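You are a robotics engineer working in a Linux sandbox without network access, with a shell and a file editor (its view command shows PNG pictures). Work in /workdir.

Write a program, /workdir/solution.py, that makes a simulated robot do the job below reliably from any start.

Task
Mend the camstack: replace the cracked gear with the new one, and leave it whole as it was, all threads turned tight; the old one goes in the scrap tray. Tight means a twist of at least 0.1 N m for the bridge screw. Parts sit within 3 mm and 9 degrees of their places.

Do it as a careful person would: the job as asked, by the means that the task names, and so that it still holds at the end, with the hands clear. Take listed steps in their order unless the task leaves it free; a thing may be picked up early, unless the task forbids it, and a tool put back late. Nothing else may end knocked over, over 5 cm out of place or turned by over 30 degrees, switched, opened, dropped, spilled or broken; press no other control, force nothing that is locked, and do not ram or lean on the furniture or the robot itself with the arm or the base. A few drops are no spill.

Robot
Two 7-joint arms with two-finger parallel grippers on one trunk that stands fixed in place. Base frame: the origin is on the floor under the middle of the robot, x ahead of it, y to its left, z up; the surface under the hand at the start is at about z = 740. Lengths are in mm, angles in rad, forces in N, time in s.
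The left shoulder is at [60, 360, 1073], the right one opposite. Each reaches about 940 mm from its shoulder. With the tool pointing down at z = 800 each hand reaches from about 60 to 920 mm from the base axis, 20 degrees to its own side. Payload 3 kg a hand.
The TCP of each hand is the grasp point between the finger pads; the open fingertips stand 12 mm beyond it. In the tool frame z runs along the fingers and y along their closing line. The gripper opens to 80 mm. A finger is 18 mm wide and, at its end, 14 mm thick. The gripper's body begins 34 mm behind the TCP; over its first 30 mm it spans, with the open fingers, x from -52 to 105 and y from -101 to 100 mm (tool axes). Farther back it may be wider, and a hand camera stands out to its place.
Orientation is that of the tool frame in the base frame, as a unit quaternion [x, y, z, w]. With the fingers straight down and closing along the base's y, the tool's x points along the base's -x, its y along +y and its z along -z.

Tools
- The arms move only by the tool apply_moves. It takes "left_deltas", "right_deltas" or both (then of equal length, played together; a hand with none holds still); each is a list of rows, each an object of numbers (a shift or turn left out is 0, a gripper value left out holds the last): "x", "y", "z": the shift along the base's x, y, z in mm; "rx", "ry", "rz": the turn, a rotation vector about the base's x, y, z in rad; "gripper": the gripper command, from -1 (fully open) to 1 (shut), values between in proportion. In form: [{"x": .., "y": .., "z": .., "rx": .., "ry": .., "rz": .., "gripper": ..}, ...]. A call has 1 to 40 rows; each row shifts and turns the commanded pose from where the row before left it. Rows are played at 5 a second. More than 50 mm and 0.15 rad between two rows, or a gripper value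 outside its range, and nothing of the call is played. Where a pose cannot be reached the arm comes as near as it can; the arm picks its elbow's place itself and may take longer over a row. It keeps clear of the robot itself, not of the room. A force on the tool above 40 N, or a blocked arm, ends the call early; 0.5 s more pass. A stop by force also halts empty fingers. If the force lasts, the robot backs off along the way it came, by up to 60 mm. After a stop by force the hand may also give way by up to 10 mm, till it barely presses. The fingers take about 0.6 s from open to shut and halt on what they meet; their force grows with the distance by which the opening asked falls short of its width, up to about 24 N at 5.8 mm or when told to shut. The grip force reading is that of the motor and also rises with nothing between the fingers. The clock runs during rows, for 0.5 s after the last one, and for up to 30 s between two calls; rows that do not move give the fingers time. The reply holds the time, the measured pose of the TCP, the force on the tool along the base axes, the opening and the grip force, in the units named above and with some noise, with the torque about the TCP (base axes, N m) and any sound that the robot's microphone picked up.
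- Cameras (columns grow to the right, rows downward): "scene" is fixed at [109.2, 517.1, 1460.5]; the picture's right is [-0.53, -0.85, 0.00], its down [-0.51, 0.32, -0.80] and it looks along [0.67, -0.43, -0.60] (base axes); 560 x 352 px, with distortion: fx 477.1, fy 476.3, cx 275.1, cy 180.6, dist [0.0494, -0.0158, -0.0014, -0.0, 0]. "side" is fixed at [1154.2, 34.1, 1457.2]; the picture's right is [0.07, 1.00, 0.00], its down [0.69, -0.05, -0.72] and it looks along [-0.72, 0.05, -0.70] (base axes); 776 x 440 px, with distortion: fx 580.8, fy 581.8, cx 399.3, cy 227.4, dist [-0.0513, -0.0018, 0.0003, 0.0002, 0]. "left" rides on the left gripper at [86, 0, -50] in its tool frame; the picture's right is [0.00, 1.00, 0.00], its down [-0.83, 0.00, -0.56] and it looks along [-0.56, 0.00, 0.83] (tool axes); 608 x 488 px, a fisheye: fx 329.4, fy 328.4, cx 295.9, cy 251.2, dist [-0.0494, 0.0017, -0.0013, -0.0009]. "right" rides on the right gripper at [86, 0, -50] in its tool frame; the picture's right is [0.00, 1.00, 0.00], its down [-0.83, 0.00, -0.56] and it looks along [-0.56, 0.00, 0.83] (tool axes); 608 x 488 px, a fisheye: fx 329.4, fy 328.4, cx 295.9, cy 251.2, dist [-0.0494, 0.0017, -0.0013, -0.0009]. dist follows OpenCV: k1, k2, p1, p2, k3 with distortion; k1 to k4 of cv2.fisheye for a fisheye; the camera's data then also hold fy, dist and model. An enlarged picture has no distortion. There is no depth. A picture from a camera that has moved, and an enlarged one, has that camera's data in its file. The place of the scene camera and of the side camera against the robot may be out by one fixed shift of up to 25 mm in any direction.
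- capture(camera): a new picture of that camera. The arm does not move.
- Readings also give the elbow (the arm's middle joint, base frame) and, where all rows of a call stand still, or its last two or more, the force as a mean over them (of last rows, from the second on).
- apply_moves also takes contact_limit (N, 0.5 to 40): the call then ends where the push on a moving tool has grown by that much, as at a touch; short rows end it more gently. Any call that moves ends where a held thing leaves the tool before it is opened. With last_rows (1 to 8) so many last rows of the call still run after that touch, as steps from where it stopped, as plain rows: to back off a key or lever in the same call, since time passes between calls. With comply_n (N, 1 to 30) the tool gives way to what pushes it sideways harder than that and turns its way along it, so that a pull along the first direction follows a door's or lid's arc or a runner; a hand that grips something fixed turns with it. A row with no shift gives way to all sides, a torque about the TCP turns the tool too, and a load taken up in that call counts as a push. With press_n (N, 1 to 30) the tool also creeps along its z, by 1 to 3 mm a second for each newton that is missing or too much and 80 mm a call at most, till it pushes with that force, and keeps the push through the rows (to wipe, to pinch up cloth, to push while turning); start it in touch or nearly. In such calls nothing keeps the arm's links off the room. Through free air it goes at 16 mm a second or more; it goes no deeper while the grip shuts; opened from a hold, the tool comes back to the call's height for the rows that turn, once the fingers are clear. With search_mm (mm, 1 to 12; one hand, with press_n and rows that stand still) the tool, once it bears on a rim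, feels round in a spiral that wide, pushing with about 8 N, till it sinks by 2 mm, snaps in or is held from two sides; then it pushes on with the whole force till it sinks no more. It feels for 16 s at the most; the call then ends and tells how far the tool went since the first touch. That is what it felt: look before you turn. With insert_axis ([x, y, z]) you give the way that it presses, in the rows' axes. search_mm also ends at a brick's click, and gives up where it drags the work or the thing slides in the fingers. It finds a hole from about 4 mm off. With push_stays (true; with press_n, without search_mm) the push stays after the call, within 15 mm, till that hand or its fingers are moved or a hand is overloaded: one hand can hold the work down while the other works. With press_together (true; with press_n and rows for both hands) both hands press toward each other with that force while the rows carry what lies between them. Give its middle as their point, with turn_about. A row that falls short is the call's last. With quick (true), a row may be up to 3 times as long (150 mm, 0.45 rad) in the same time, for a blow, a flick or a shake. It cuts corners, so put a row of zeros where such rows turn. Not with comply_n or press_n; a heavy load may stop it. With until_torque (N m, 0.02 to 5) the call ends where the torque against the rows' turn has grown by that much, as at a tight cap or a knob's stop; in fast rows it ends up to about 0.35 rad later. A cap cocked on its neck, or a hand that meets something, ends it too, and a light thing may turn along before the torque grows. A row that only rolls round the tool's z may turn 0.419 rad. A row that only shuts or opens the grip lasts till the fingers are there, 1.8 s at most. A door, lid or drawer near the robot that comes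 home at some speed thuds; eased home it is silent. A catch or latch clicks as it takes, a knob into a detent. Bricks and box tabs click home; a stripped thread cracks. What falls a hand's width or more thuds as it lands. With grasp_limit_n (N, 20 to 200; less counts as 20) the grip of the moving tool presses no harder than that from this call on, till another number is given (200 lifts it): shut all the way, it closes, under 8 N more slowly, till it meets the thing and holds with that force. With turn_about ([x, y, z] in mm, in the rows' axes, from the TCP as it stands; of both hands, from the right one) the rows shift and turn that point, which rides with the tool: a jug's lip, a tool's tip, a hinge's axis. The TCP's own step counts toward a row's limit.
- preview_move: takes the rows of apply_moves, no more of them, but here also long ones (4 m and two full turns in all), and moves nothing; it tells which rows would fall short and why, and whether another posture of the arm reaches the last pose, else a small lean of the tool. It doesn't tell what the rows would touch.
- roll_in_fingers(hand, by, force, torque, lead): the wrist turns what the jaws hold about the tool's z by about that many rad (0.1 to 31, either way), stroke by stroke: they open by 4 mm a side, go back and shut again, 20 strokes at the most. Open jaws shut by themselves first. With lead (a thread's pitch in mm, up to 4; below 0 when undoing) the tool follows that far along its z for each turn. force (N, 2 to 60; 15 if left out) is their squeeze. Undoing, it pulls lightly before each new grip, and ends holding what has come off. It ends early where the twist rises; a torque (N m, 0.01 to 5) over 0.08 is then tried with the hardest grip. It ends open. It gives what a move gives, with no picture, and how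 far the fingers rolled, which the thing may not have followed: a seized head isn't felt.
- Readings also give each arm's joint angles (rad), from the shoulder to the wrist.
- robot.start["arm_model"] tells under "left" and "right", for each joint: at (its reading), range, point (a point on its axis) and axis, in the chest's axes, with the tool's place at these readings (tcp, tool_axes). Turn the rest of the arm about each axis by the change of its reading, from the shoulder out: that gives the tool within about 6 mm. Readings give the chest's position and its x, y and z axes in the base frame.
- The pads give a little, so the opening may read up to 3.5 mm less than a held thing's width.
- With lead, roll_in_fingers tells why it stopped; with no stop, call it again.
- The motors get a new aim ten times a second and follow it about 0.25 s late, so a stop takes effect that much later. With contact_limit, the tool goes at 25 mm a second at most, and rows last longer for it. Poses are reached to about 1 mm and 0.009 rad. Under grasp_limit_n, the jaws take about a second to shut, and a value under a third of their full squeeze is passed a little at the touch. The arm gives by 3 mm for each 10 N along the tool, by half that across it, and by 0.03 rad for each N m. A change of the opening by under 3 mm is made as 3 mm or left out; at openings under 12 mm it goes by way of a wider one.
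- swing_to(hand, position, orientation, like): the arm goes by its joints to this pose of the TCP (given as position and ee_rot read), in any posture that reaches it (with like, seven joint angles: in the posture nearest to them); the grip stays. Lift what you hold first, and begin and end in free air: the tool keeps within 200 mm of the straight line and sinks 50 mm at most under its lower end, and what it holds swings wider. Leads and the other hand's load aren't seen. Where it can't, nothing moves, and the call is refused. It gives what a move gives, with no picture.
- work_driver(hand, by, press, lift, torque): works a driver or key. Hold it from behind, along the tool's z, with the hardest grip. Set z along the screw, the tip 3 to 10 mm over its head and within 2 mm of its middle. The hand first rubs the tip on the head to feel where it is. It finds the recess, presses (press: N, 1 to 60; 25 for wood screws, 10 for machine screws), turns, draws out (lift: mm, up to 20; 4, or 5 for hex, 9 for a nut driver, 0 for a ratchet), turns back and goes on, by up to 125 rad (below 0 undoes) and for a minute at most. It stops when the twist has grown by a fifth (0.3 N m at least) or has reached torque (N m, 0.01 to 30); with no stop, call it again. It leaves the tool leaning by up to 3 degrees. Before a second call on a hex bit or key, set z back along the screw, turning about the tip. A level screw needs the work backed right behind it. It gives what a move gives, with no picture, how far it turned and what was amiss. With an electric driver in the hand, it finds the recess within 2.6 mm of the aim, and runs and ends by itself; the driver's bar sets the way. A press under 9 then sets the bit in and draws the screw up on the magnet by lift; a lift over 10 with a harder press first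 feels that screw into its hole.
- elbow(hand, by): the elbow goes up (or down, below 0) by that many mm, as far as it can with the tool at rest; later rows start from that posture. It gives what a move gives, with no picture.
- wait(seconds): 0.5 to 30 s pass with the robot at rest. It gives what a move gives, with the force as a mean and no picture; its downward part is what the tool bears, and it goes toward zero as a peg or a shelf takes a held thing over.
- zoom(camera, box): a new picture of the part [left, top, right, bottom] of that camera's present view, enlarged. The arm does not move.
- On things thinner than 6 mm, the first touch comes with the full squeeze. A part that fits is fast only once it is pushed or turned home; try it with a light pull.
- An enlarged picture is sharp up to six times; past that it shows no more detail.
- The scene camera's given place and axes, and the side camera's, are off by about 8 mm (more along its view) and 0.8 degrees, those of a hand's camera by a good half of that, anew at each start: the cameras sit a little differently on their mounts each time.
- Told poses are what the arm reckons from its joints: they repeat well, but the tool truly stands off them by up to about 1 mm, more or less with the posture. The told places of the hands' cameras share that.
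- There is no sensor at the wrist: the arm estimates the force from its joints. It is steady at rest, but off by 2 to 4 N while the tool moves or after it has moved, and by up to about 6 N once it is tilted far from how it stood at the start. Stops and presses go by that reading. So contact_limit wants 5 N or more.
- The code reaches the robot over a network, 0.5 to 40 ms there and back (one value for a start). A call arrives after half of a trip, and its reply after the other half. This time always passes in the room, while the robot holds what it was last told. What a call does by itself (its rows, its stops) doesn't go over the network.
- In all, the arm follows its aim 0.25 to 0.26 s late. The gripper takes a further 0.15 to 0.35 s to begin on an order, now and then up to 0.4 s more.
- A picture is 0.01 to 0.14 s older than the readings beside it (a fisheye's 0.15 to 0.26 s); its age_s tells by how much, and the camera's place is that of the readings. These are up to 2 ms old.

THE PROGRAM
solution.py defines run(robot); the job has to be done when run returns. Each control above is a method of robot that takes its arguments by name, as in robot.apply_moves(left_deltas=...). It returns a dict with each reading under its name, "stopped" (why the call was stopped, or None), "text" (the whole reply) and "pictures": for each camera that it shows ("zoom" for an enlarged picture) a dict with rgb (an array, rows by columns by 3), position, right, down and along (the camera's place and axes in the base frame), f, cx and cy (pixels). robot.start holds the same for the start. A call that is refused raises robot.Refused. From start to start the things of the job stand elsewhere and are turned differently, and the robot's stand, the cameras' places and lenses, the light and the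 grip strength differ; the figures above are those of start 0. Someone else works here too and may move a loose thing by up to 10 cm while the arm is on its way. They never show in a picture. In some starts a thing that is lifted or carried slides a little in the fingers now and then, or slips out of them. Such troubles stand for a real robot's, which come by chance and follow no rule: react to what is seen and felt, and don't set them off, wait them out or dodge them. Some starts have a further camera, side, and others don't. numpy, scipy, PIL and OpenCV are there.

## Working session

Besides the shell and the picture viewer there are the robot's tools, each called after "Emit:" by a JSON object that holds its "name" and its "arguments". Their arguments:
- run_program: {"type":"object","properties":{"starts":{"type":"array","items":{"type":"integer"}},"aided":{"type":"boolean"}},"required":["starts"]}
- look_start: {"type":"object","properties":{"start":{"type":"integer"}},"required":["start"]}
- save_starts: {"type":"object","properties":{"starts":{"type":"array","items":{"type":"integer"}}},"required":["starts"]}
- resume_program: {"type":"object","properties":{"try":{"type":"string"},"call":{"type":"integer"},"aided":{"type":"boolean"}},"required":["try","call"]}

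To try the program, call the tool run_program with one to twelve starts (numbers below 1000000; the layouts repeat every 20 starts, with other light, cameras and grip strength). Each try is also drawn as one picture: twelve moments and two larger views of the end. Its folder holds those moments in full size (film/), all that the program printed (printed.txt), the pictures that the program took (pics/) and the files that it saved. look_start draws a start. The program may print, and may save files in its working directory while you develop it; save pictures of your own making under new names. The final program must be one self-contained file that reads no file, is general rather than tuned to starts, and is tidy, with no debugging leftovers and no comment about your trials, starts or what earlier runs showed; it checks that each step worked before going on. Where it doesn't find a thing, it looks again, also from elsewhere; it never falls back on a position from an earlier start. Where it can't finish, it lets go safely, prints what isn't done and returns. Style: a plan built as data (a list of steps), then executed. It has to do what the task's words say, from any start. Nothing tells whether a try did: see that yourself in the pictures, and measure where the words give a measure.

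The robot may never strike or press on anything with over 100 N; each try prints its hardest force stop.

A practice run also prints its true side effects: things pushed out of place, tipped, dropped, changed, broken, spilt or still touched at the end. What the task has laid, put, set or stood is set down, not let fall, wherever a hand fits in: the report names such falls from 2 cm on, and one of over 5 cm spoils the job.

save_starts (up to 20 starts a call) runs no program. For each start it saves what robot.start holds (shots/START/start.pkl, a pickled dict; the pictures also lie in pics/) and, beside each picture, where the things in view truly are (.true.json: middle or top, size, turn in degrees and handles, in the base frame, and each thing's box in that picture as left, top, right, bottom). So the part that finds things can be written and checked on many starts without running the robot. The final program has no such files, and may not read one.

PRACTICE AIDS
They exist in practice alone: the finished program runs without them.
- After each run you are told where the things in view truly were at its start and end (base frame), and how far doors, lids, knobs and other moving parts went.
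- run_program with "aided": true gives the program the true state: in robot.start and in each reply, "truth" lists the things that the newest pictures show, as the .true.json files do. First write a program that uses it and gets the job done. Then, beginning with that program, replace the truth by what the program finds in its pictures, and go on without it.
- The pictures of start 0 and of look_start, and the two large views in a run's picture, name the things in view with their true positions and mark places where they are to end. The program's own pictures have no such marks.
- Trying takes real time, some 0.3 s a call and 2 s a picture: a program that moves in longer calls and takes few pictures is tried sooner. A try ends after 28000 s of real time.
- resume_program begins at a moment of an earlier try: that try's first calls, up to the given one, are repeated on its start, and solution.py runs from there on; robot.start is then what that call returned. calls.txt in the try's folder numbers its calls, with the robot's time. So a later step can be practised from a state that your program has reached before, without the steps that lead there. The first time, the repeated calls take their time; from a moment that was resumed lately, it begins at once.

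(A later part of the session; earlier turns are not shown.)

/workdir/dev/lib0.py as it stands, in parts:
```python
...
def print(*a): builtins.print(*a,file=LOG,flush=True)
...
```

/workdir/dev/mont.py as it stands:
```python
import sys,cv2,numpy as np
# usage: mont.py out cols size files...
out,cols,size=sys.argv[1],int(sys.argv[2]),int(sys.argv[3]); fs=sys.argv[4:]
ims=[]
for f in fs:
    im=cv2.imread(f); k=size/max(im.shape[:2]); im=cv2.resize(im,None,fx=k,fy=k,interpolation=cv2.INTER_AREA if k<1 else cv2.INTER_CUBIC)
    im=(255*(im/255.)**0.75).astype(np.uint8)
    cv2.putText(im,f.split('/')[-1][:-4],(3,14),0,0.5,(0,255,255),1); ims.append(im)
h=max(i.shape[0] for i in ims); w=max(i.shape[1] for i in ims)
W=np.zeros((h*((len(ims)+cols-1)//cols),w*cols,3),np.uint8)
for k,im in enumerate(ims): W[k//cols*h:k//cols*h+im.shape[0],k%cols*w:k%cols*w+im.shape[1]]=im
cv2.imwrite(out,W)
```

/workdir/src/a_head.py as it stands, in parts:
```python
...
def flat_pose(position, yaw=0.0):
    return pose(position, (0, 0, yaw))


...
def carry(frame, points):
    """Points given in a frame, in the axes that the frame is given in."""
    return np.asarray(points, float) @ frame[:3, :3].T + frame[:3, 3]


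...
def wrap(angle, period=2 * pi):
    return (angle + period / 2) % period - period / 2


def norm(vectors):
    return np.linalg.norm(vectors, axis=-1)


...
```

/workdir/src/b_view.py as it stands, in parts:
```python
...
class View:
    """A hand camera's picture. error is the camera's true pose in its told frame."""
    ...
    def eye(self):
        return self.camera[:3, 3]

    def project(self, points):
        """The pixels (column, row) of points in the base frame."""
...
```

View /workdir/v/a.png

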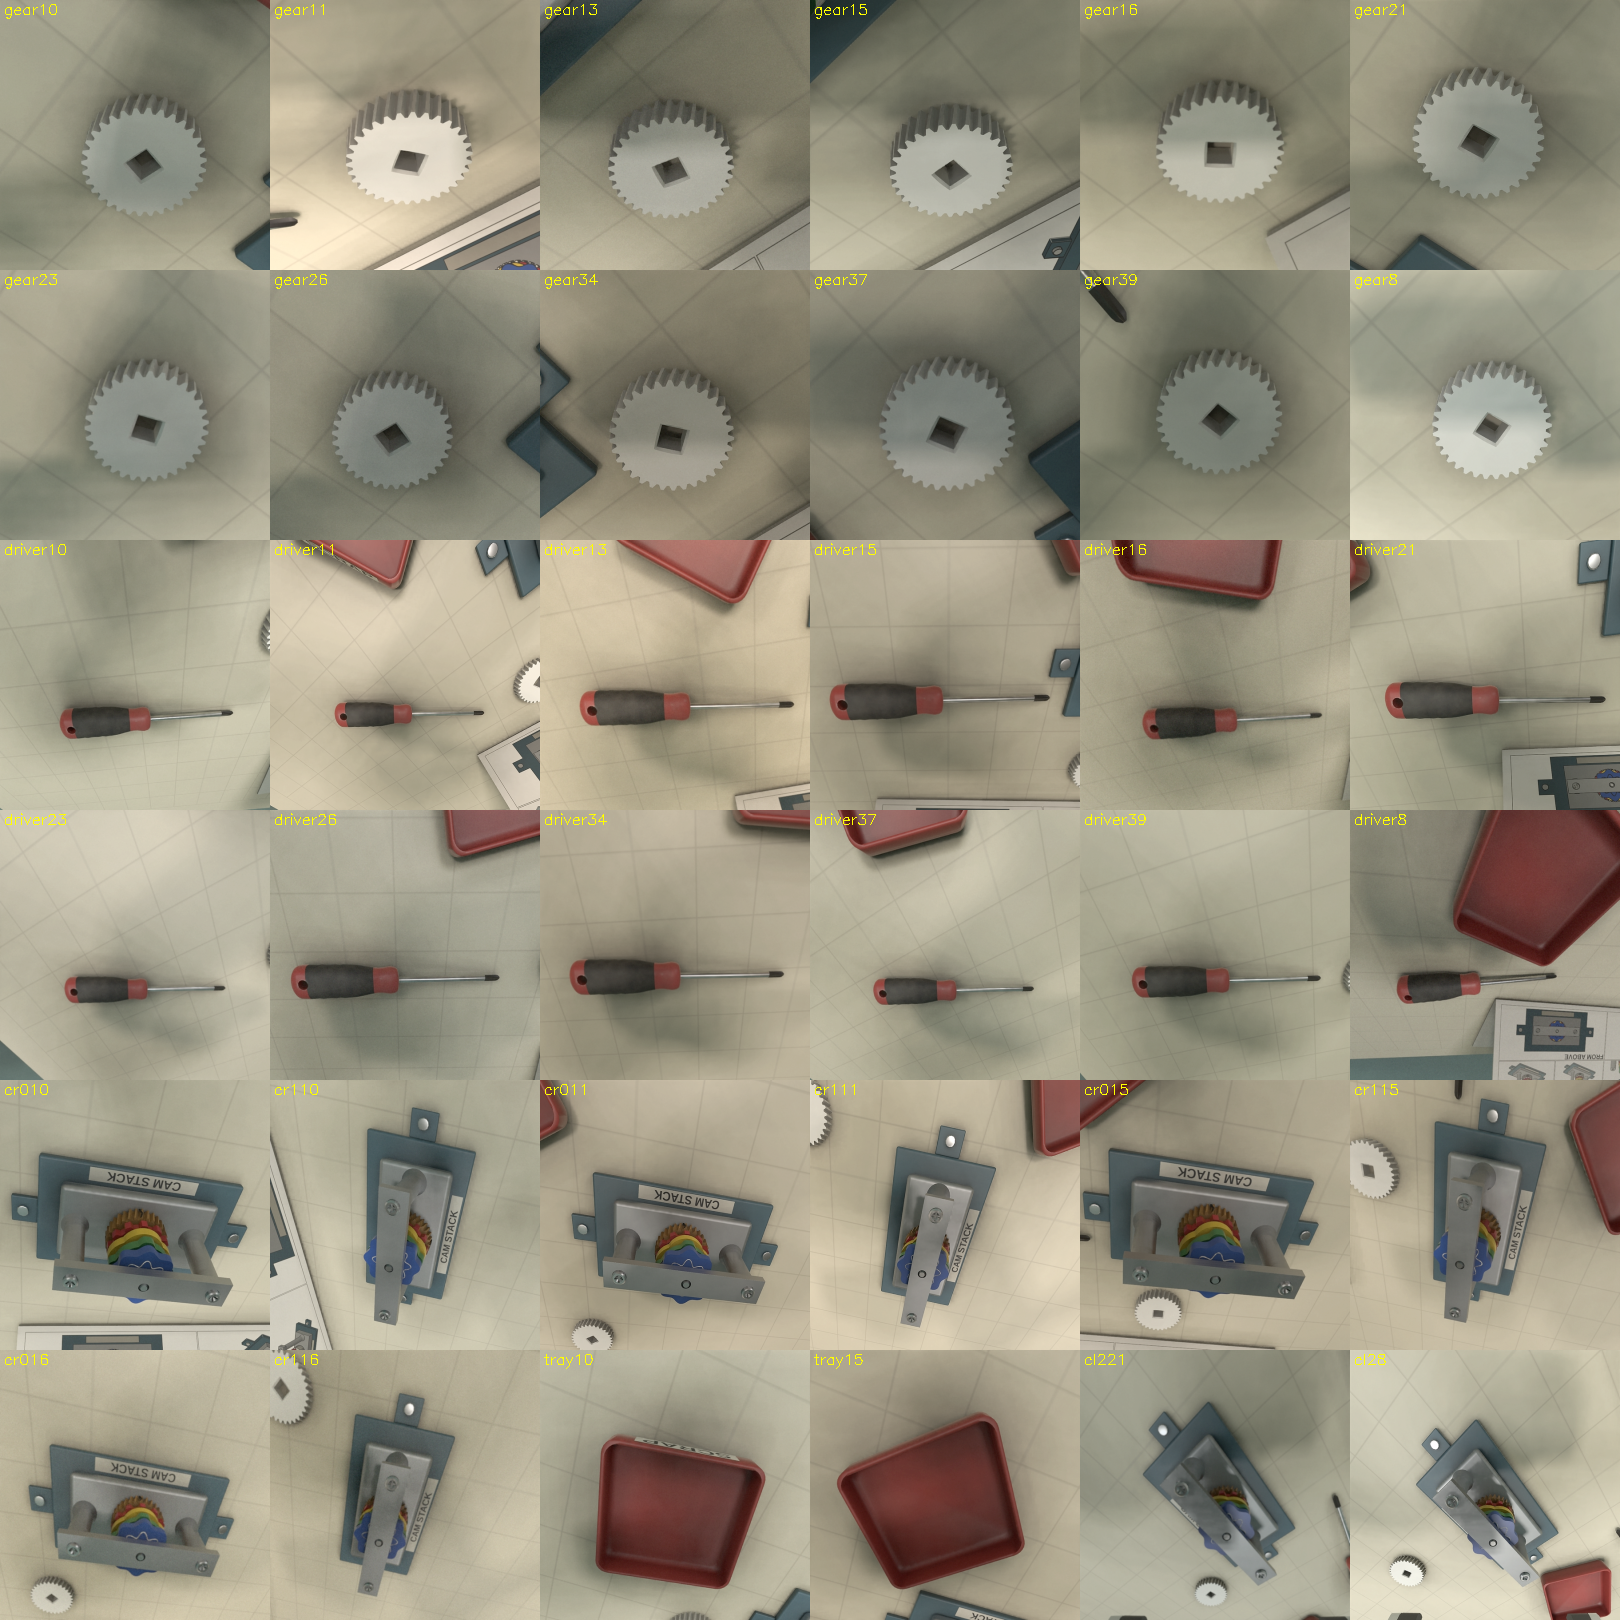

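```bash
cd /workdir; cat > dev/off.py <<'E'
# offline helpers: load the program's sources and saved pictures
import glob,pickle,sys,os
for f in sorted(glob.glob('/workdir/src/*.py')): exec(compile(open(f).read(),f,'exec'),globals())
np.set_printoptions(precision=2,suppress=True,linewidth=200)
RUNS=sorted(glob.glob('/workdir/runs/021_*'))
def load(f,err=np.eye(4)):
    p,r=pickle.load(open(f if f.endswith('.pkl') else f+'.pkl','rb')); v=View(p,err); v.readings=r; return v
def truth(d): return pickle.load(open(d+'/truth.pkl','rb'))
def ortho(v,c,half,cell):
    g=np.arange(-half,half+1e-6,cell); P=np.stack(np.broadcast_arrays(c[0]+g[None,:],c[1]-g[:,None],c[2]),-1)
    return cv2.remap(v.rgb,v.project(P).astype(np.float32),None,cv2.INTER_LINEAR)
def sheet(ims,cols,out='/workdir/v/a.png'):
    h=max(i.shape[0] for i in ims); w=max(i.shape[1] for i in ims); W=np.zeros((h*((len(ims)+cols-1)//cols),w*cols,3),np.uint8)
    for k,im in enumerate(ims): W[k//cols*h:k//cols*h+im.shape[0],k%cols*w:k%cols*w+im.shape[1]]=im
    cv2.imwrite(out,W[:,:,::-1])
E
cat > /tmp/t.py <<'E'
exec(open('/workdir/dev/off.py').read())
ims=[]
for n,c in (('blue',(560,290)),('green',(560,199)),('yellow',(450,290)),('red',(450,199))):
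    v=load('runs/015_start0/%s_top'%n); o=ortho(v,(*c,751),34,0.1).astype(float)+8
    lg=np.log(o); tb=np.median(lg[:20].reshape(-1,3),0); d=lg-tb; d-=d.mean(2,keepdims=True); s=cv2.GaussianBlur(norm(d),(0,0),1)
    top=np.median(s[s>0.15]); m=(s>top*0.5).astype(np.uint8); cs,_=cv2.findContours(m,cv2.RETR_EXTERNAL,cv2.CHAIN_APPROX_NONE); k=max(cs,key=cv2.contourArea)
    M=cv2.moments(k); ce=np.array([M['m10'],M['m01']])/M['m00']; q=(k[:,0]-ce)*0.1; th=np.arctan2(q[:,1],q[:,0]); r=norm(q); r*=25/np.percentile(r,99) if 0 else 1
    a=np.abs(wrap(th,pi/2)); print(n,'rmax %.2f'%np.percentile(r,99),np.array([np.median(r[np.abs(np.degrees(a)-x)<0.8]) for x in np.arange(0,45.1,1.5)]))
    px=(lg-tb)[s>top*0.8]; print('   colour',np.median(px,0))
    ims.append(ortho(v,(c[0]+(ce[0]-340)*.1,c[1]-(ce[1]-340)*.1,751),8,0.04))
d=RUNS[-1]; T=truth(d); g=T['new gear']; v=load(d+'/gear'); ims.append(ortho(v,(*g['centre'][:2],754),36,0.09))
v=load('runs/014_start0/cal3'); ims.append(ortho(v,(680,100,746),120,0.3))
sheet([np.vstack([np.hstack(ims[:2]),np.hstack(ims[2:4])])]+ims[4:],3)
for name,pt,pic in (('new gear',(14,0,7),'sr'),('scrap tray',(0,0,-10),'sr'),('cross screwdriver',(-5,0,5),'sr'),('cross screwdriver',(-50,0,5),'sr'),('bearing bridge',(65,-42,-81),'sl'),('bearing bridge',(30,0,4),'sl')):
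    out=[]
    for d in RUNS:
        T=truth(d); t=T[name]; v=load(d+'/'+pic); tb=np.median(np.log(ortho(v,(680,0,740),200,4).reshape(-1,3)+8.),0)
        p=carry(flat_pose(t['centre'],radians(t['yaw'])),pt); out.append(np.median(np.log(ortho(v,p,4,1).reshape(-1,3)+8.),0)-tb)
    o=np.array(out); f=np.c_[o.mean(1),o[:,0]-o[:,1],o[:,2]-o[:,1]]; print(name,pt,'L,a,b med',np.median(f,0),'lo',np.percentile(f,10,0),'hi',np.percentile(f,90,0))
E
python /tmp/t.py
```

```text
blue rmax 24.68 [24.65 24.59 24.5  24.32 24.07 23.79 23.46 23.12 22.75 22.37 22.07 21.77 21.51 21.32 21.22 21.18 21.22 21.34 21.51 21.74 22.03 22.36 22.73 23.11 23.44 23.77 24.06 24.31 24.51 24.62 24.66]
   colour [-0.65 -0.47  0.05]
green rmax 24.77 [24.73 24.72 24.71 24.7  24.6  24.45 24.04 23.58 23.06 22.5  21.96 21.5  21.22 21.19 21.18 21.17 21.18 21.16 21.16 21.16 21.18 21.17 21.17 21.18 21.17 21.17 21.17 21.17 21.16 21.17 21.17]
   colour [-0.53 -0.2  -0.35]
yellow rmax 24.71 [24.7  24.7  24.64 24.65 24.61 24.56 24.5  24.44 24.37 24.29 24.2  24.1  23.99 23.89 23.78 23.65 23.51 23.38 23.22 23.08 22.92 22.76 22.6  22.43 22.23 22.05 21.89 21.7  21.52 21.35 21.22]
   colour [ 0.17  0.07 -0.45]
red rmax 24.75 [24.66 24.67 24.69 24.63 23.97 22.88 21.92 21.26 21.17 21.17 21.15 21.16 21.17 21.22 21.93 22.93 23.97 24.65 24.68 24.68 24.69 24.68 24.68 24.64 23.91 22.88 21.89 21.27 21.17 21.16 21.16]
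   colour [ 0.   -0.57 -0.44]
new gear (14, 0, 7) L,a,b med [ 0.21 -0.02  0.09] lo [-0.08 -0.03  0.08] hi [ 0.26 -0.02  0.1 ]
scrap tray (0, 0, -10) L,a,b med [-0.8   0.69  0.09] lo [-0.9   0.57  0.06] hi [-0.65  0.75  0.11]
cross screwdriver (-5, 0, 5) L,a,b med [-0.53  0.62  0.05] lo [-0.66  0.11  0.01] hi [-0.43  0.7   0.07]
cross screwdriver (-50, 0, 5) L,a,b med [-1.   -0.    0.08] lo [-1.14 -0.01  0.07] hi [-0.82  0.01  0.09]
bearing bridge (65, -42, -81) L,a,b med [-0.65 -0.23  0.2 ] lo [-0.75 -0.25  0.19] hi [-0.61 -0.21  0.22]
bearing bridge (30, 0, 4) L,a,b med [-0.29 -0.08  0.13] lo [-0.34 -0.09  0.11] hi [-0.24 -0.08  0.14]
```

View /workdir/v/a.png

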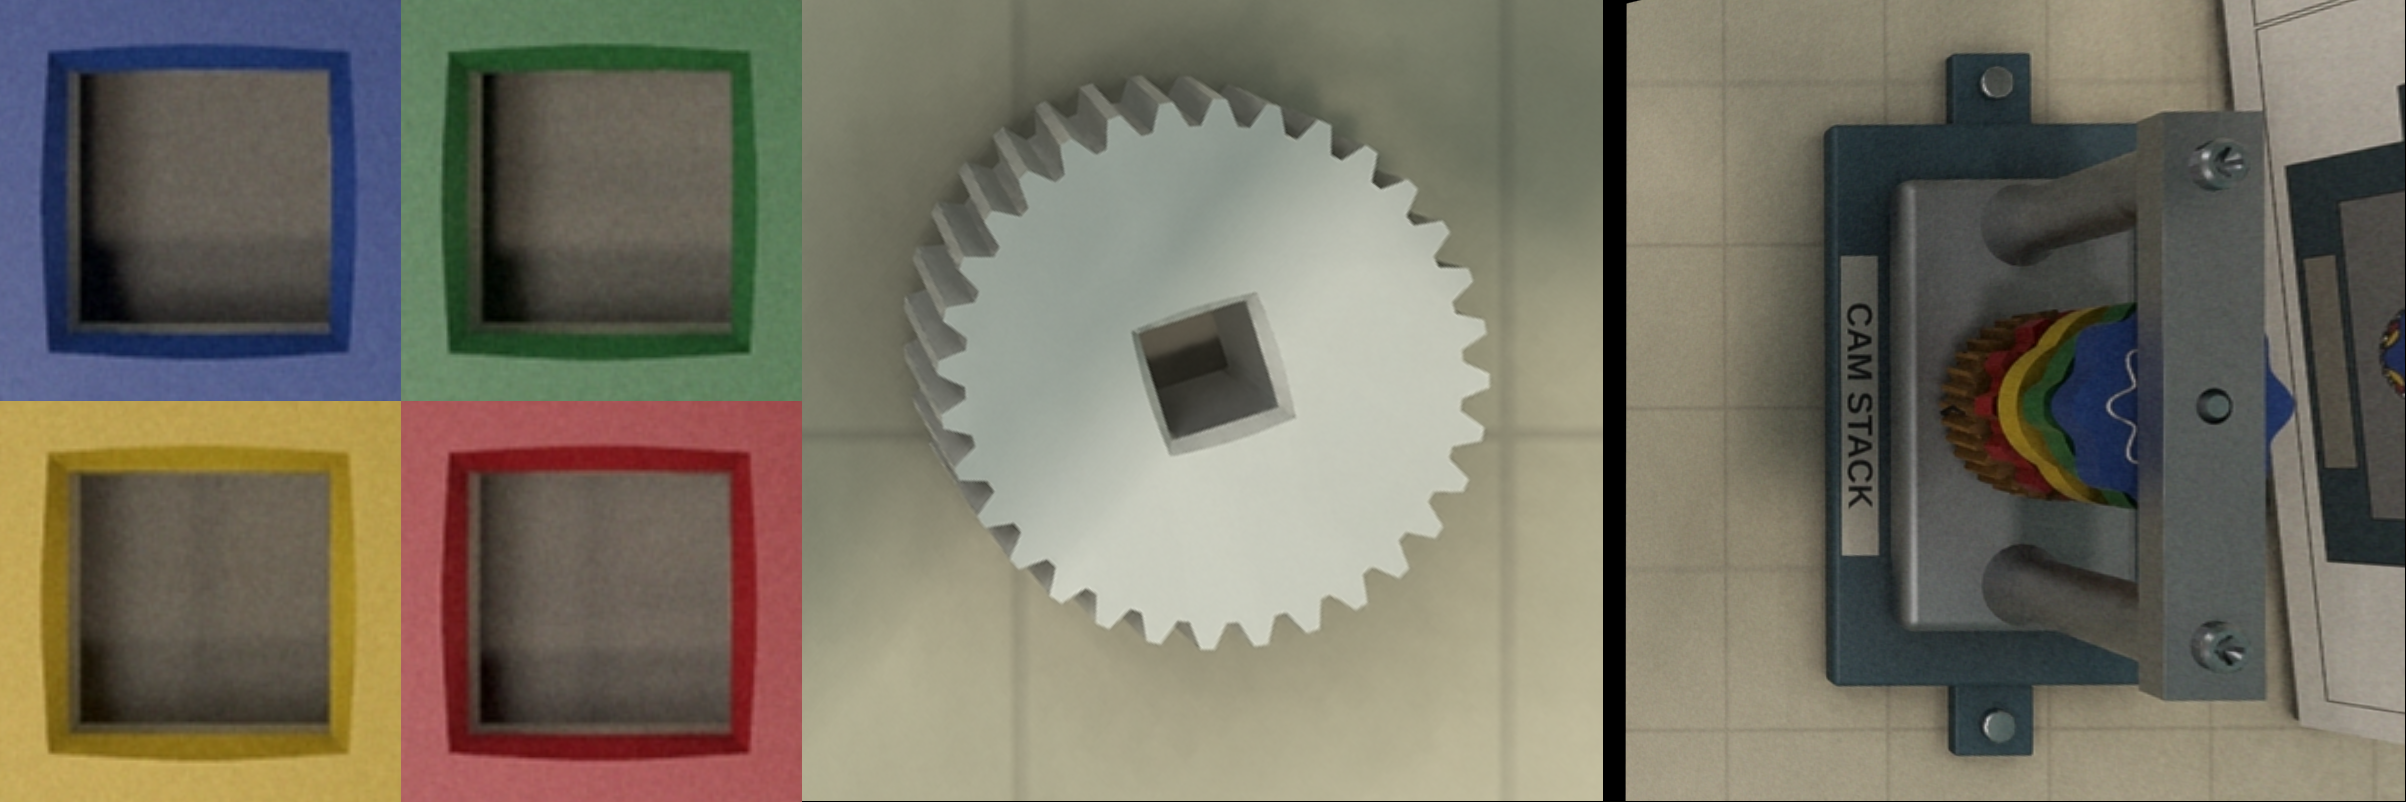

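```bash
cd /workdir; cat > /tmp/t.py <<'E'
exec(open('/workdir/dev/off.py').read())
d=RUNS[-1]; T=truth(d); g=T['new gear']; v=load(d+'/gear'); o=ortho(v,(*g['centre'][:2],754),36,0.09).astype(np.float32)
c=np.array([1214-802,373.]); th=np.radians(np.arange(0,360,0.5)); 
for r in (23.2,24):
    p=(c+np.c_[np.cos(th),-np.sin(th)]*r/0.09).astype(np.float32); s=cv2.remap(o,p[None],None,1)[0,:,2]; F=np.fft.rfft(s); k=20+np.argmax(abs(F[20:50])); print(r,k,abs(F[28:40]).round(), 'phase deg',-np.degrees(np.angle(F[k]))/k,'truth yaw',g['yaw'],g['yaw']%(360/k))
ims=[]
for s in (26,34):
    d='runs/021_start%d'%s; t=truth(d)['cross screwdriver']; v=load(d+'/driver'); F=flat_pose([*t['centre'][:2],755.5],radians(t['yaw']))
    x=np.arange(-120,120,.15); y=np.arange(-27,27,.15); P=carry(F,np.stack(np.broadcast_arrays(x[None,:],y[:,None],0),-1))
    ims.append(cv2.remap(v.rgb,v.project(P).astype(np.float32),None,1))
v=load('runs/011_start4/d0'); F=flat_pose([701,-226,755.5],radians(114)); P=carry(F,np.stack(np.broadcast_arrays(x[None,:],y[:,None],0),-1)); ims.append(cv2.remap(v.rgb,v.project(P).astype(np.float32),None,1))
for im in ims:
    for k in range(0,1600,67): cv2.line(im,(int(round(k/67*66.667)),0),(int(round(k/67*66.667)),12),(0,0,0))
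sheet(ims,1)
print(truth('runs/021_start15')['leaflet'],truth('runs/021_start11')['leaflet'])
E
python /tmp/t.py;  python dev/mont.py v/b.png 2 800 runs/021_start{15,8}/sl[0-9]*.png
```

```text
23.2 32 [  865.   224.  2021.  1097. 15548.   964.   994.   120.   339.   205.   261.   109.] phase deg -1.3571381568908691 truth yaw -73.0 5.75
24 32 [  545.   121.  1188.   864. 14396.  1188.   121.   147.   249.   285.   322.   378.] phase deg -1.365088701248169 truth yaw -73.0 5.75
{'name': 'leaflet', 'centre': [992.0, 17.0, 873.0], 'size': [420.0, 193.0, 265.0], 'yaw': -91.0, 'tilt': 0, 'foot_top_z': [740.0, 1005.0]} {'name': 'leaflet', 'centre': [980.0, 104.0, 873.0], 'size': [420.0, 193.0, 265.0], 'yaw': -90.0, 'tilt': 0, 'foot_top_z': [740.0, 1005.0]}
```

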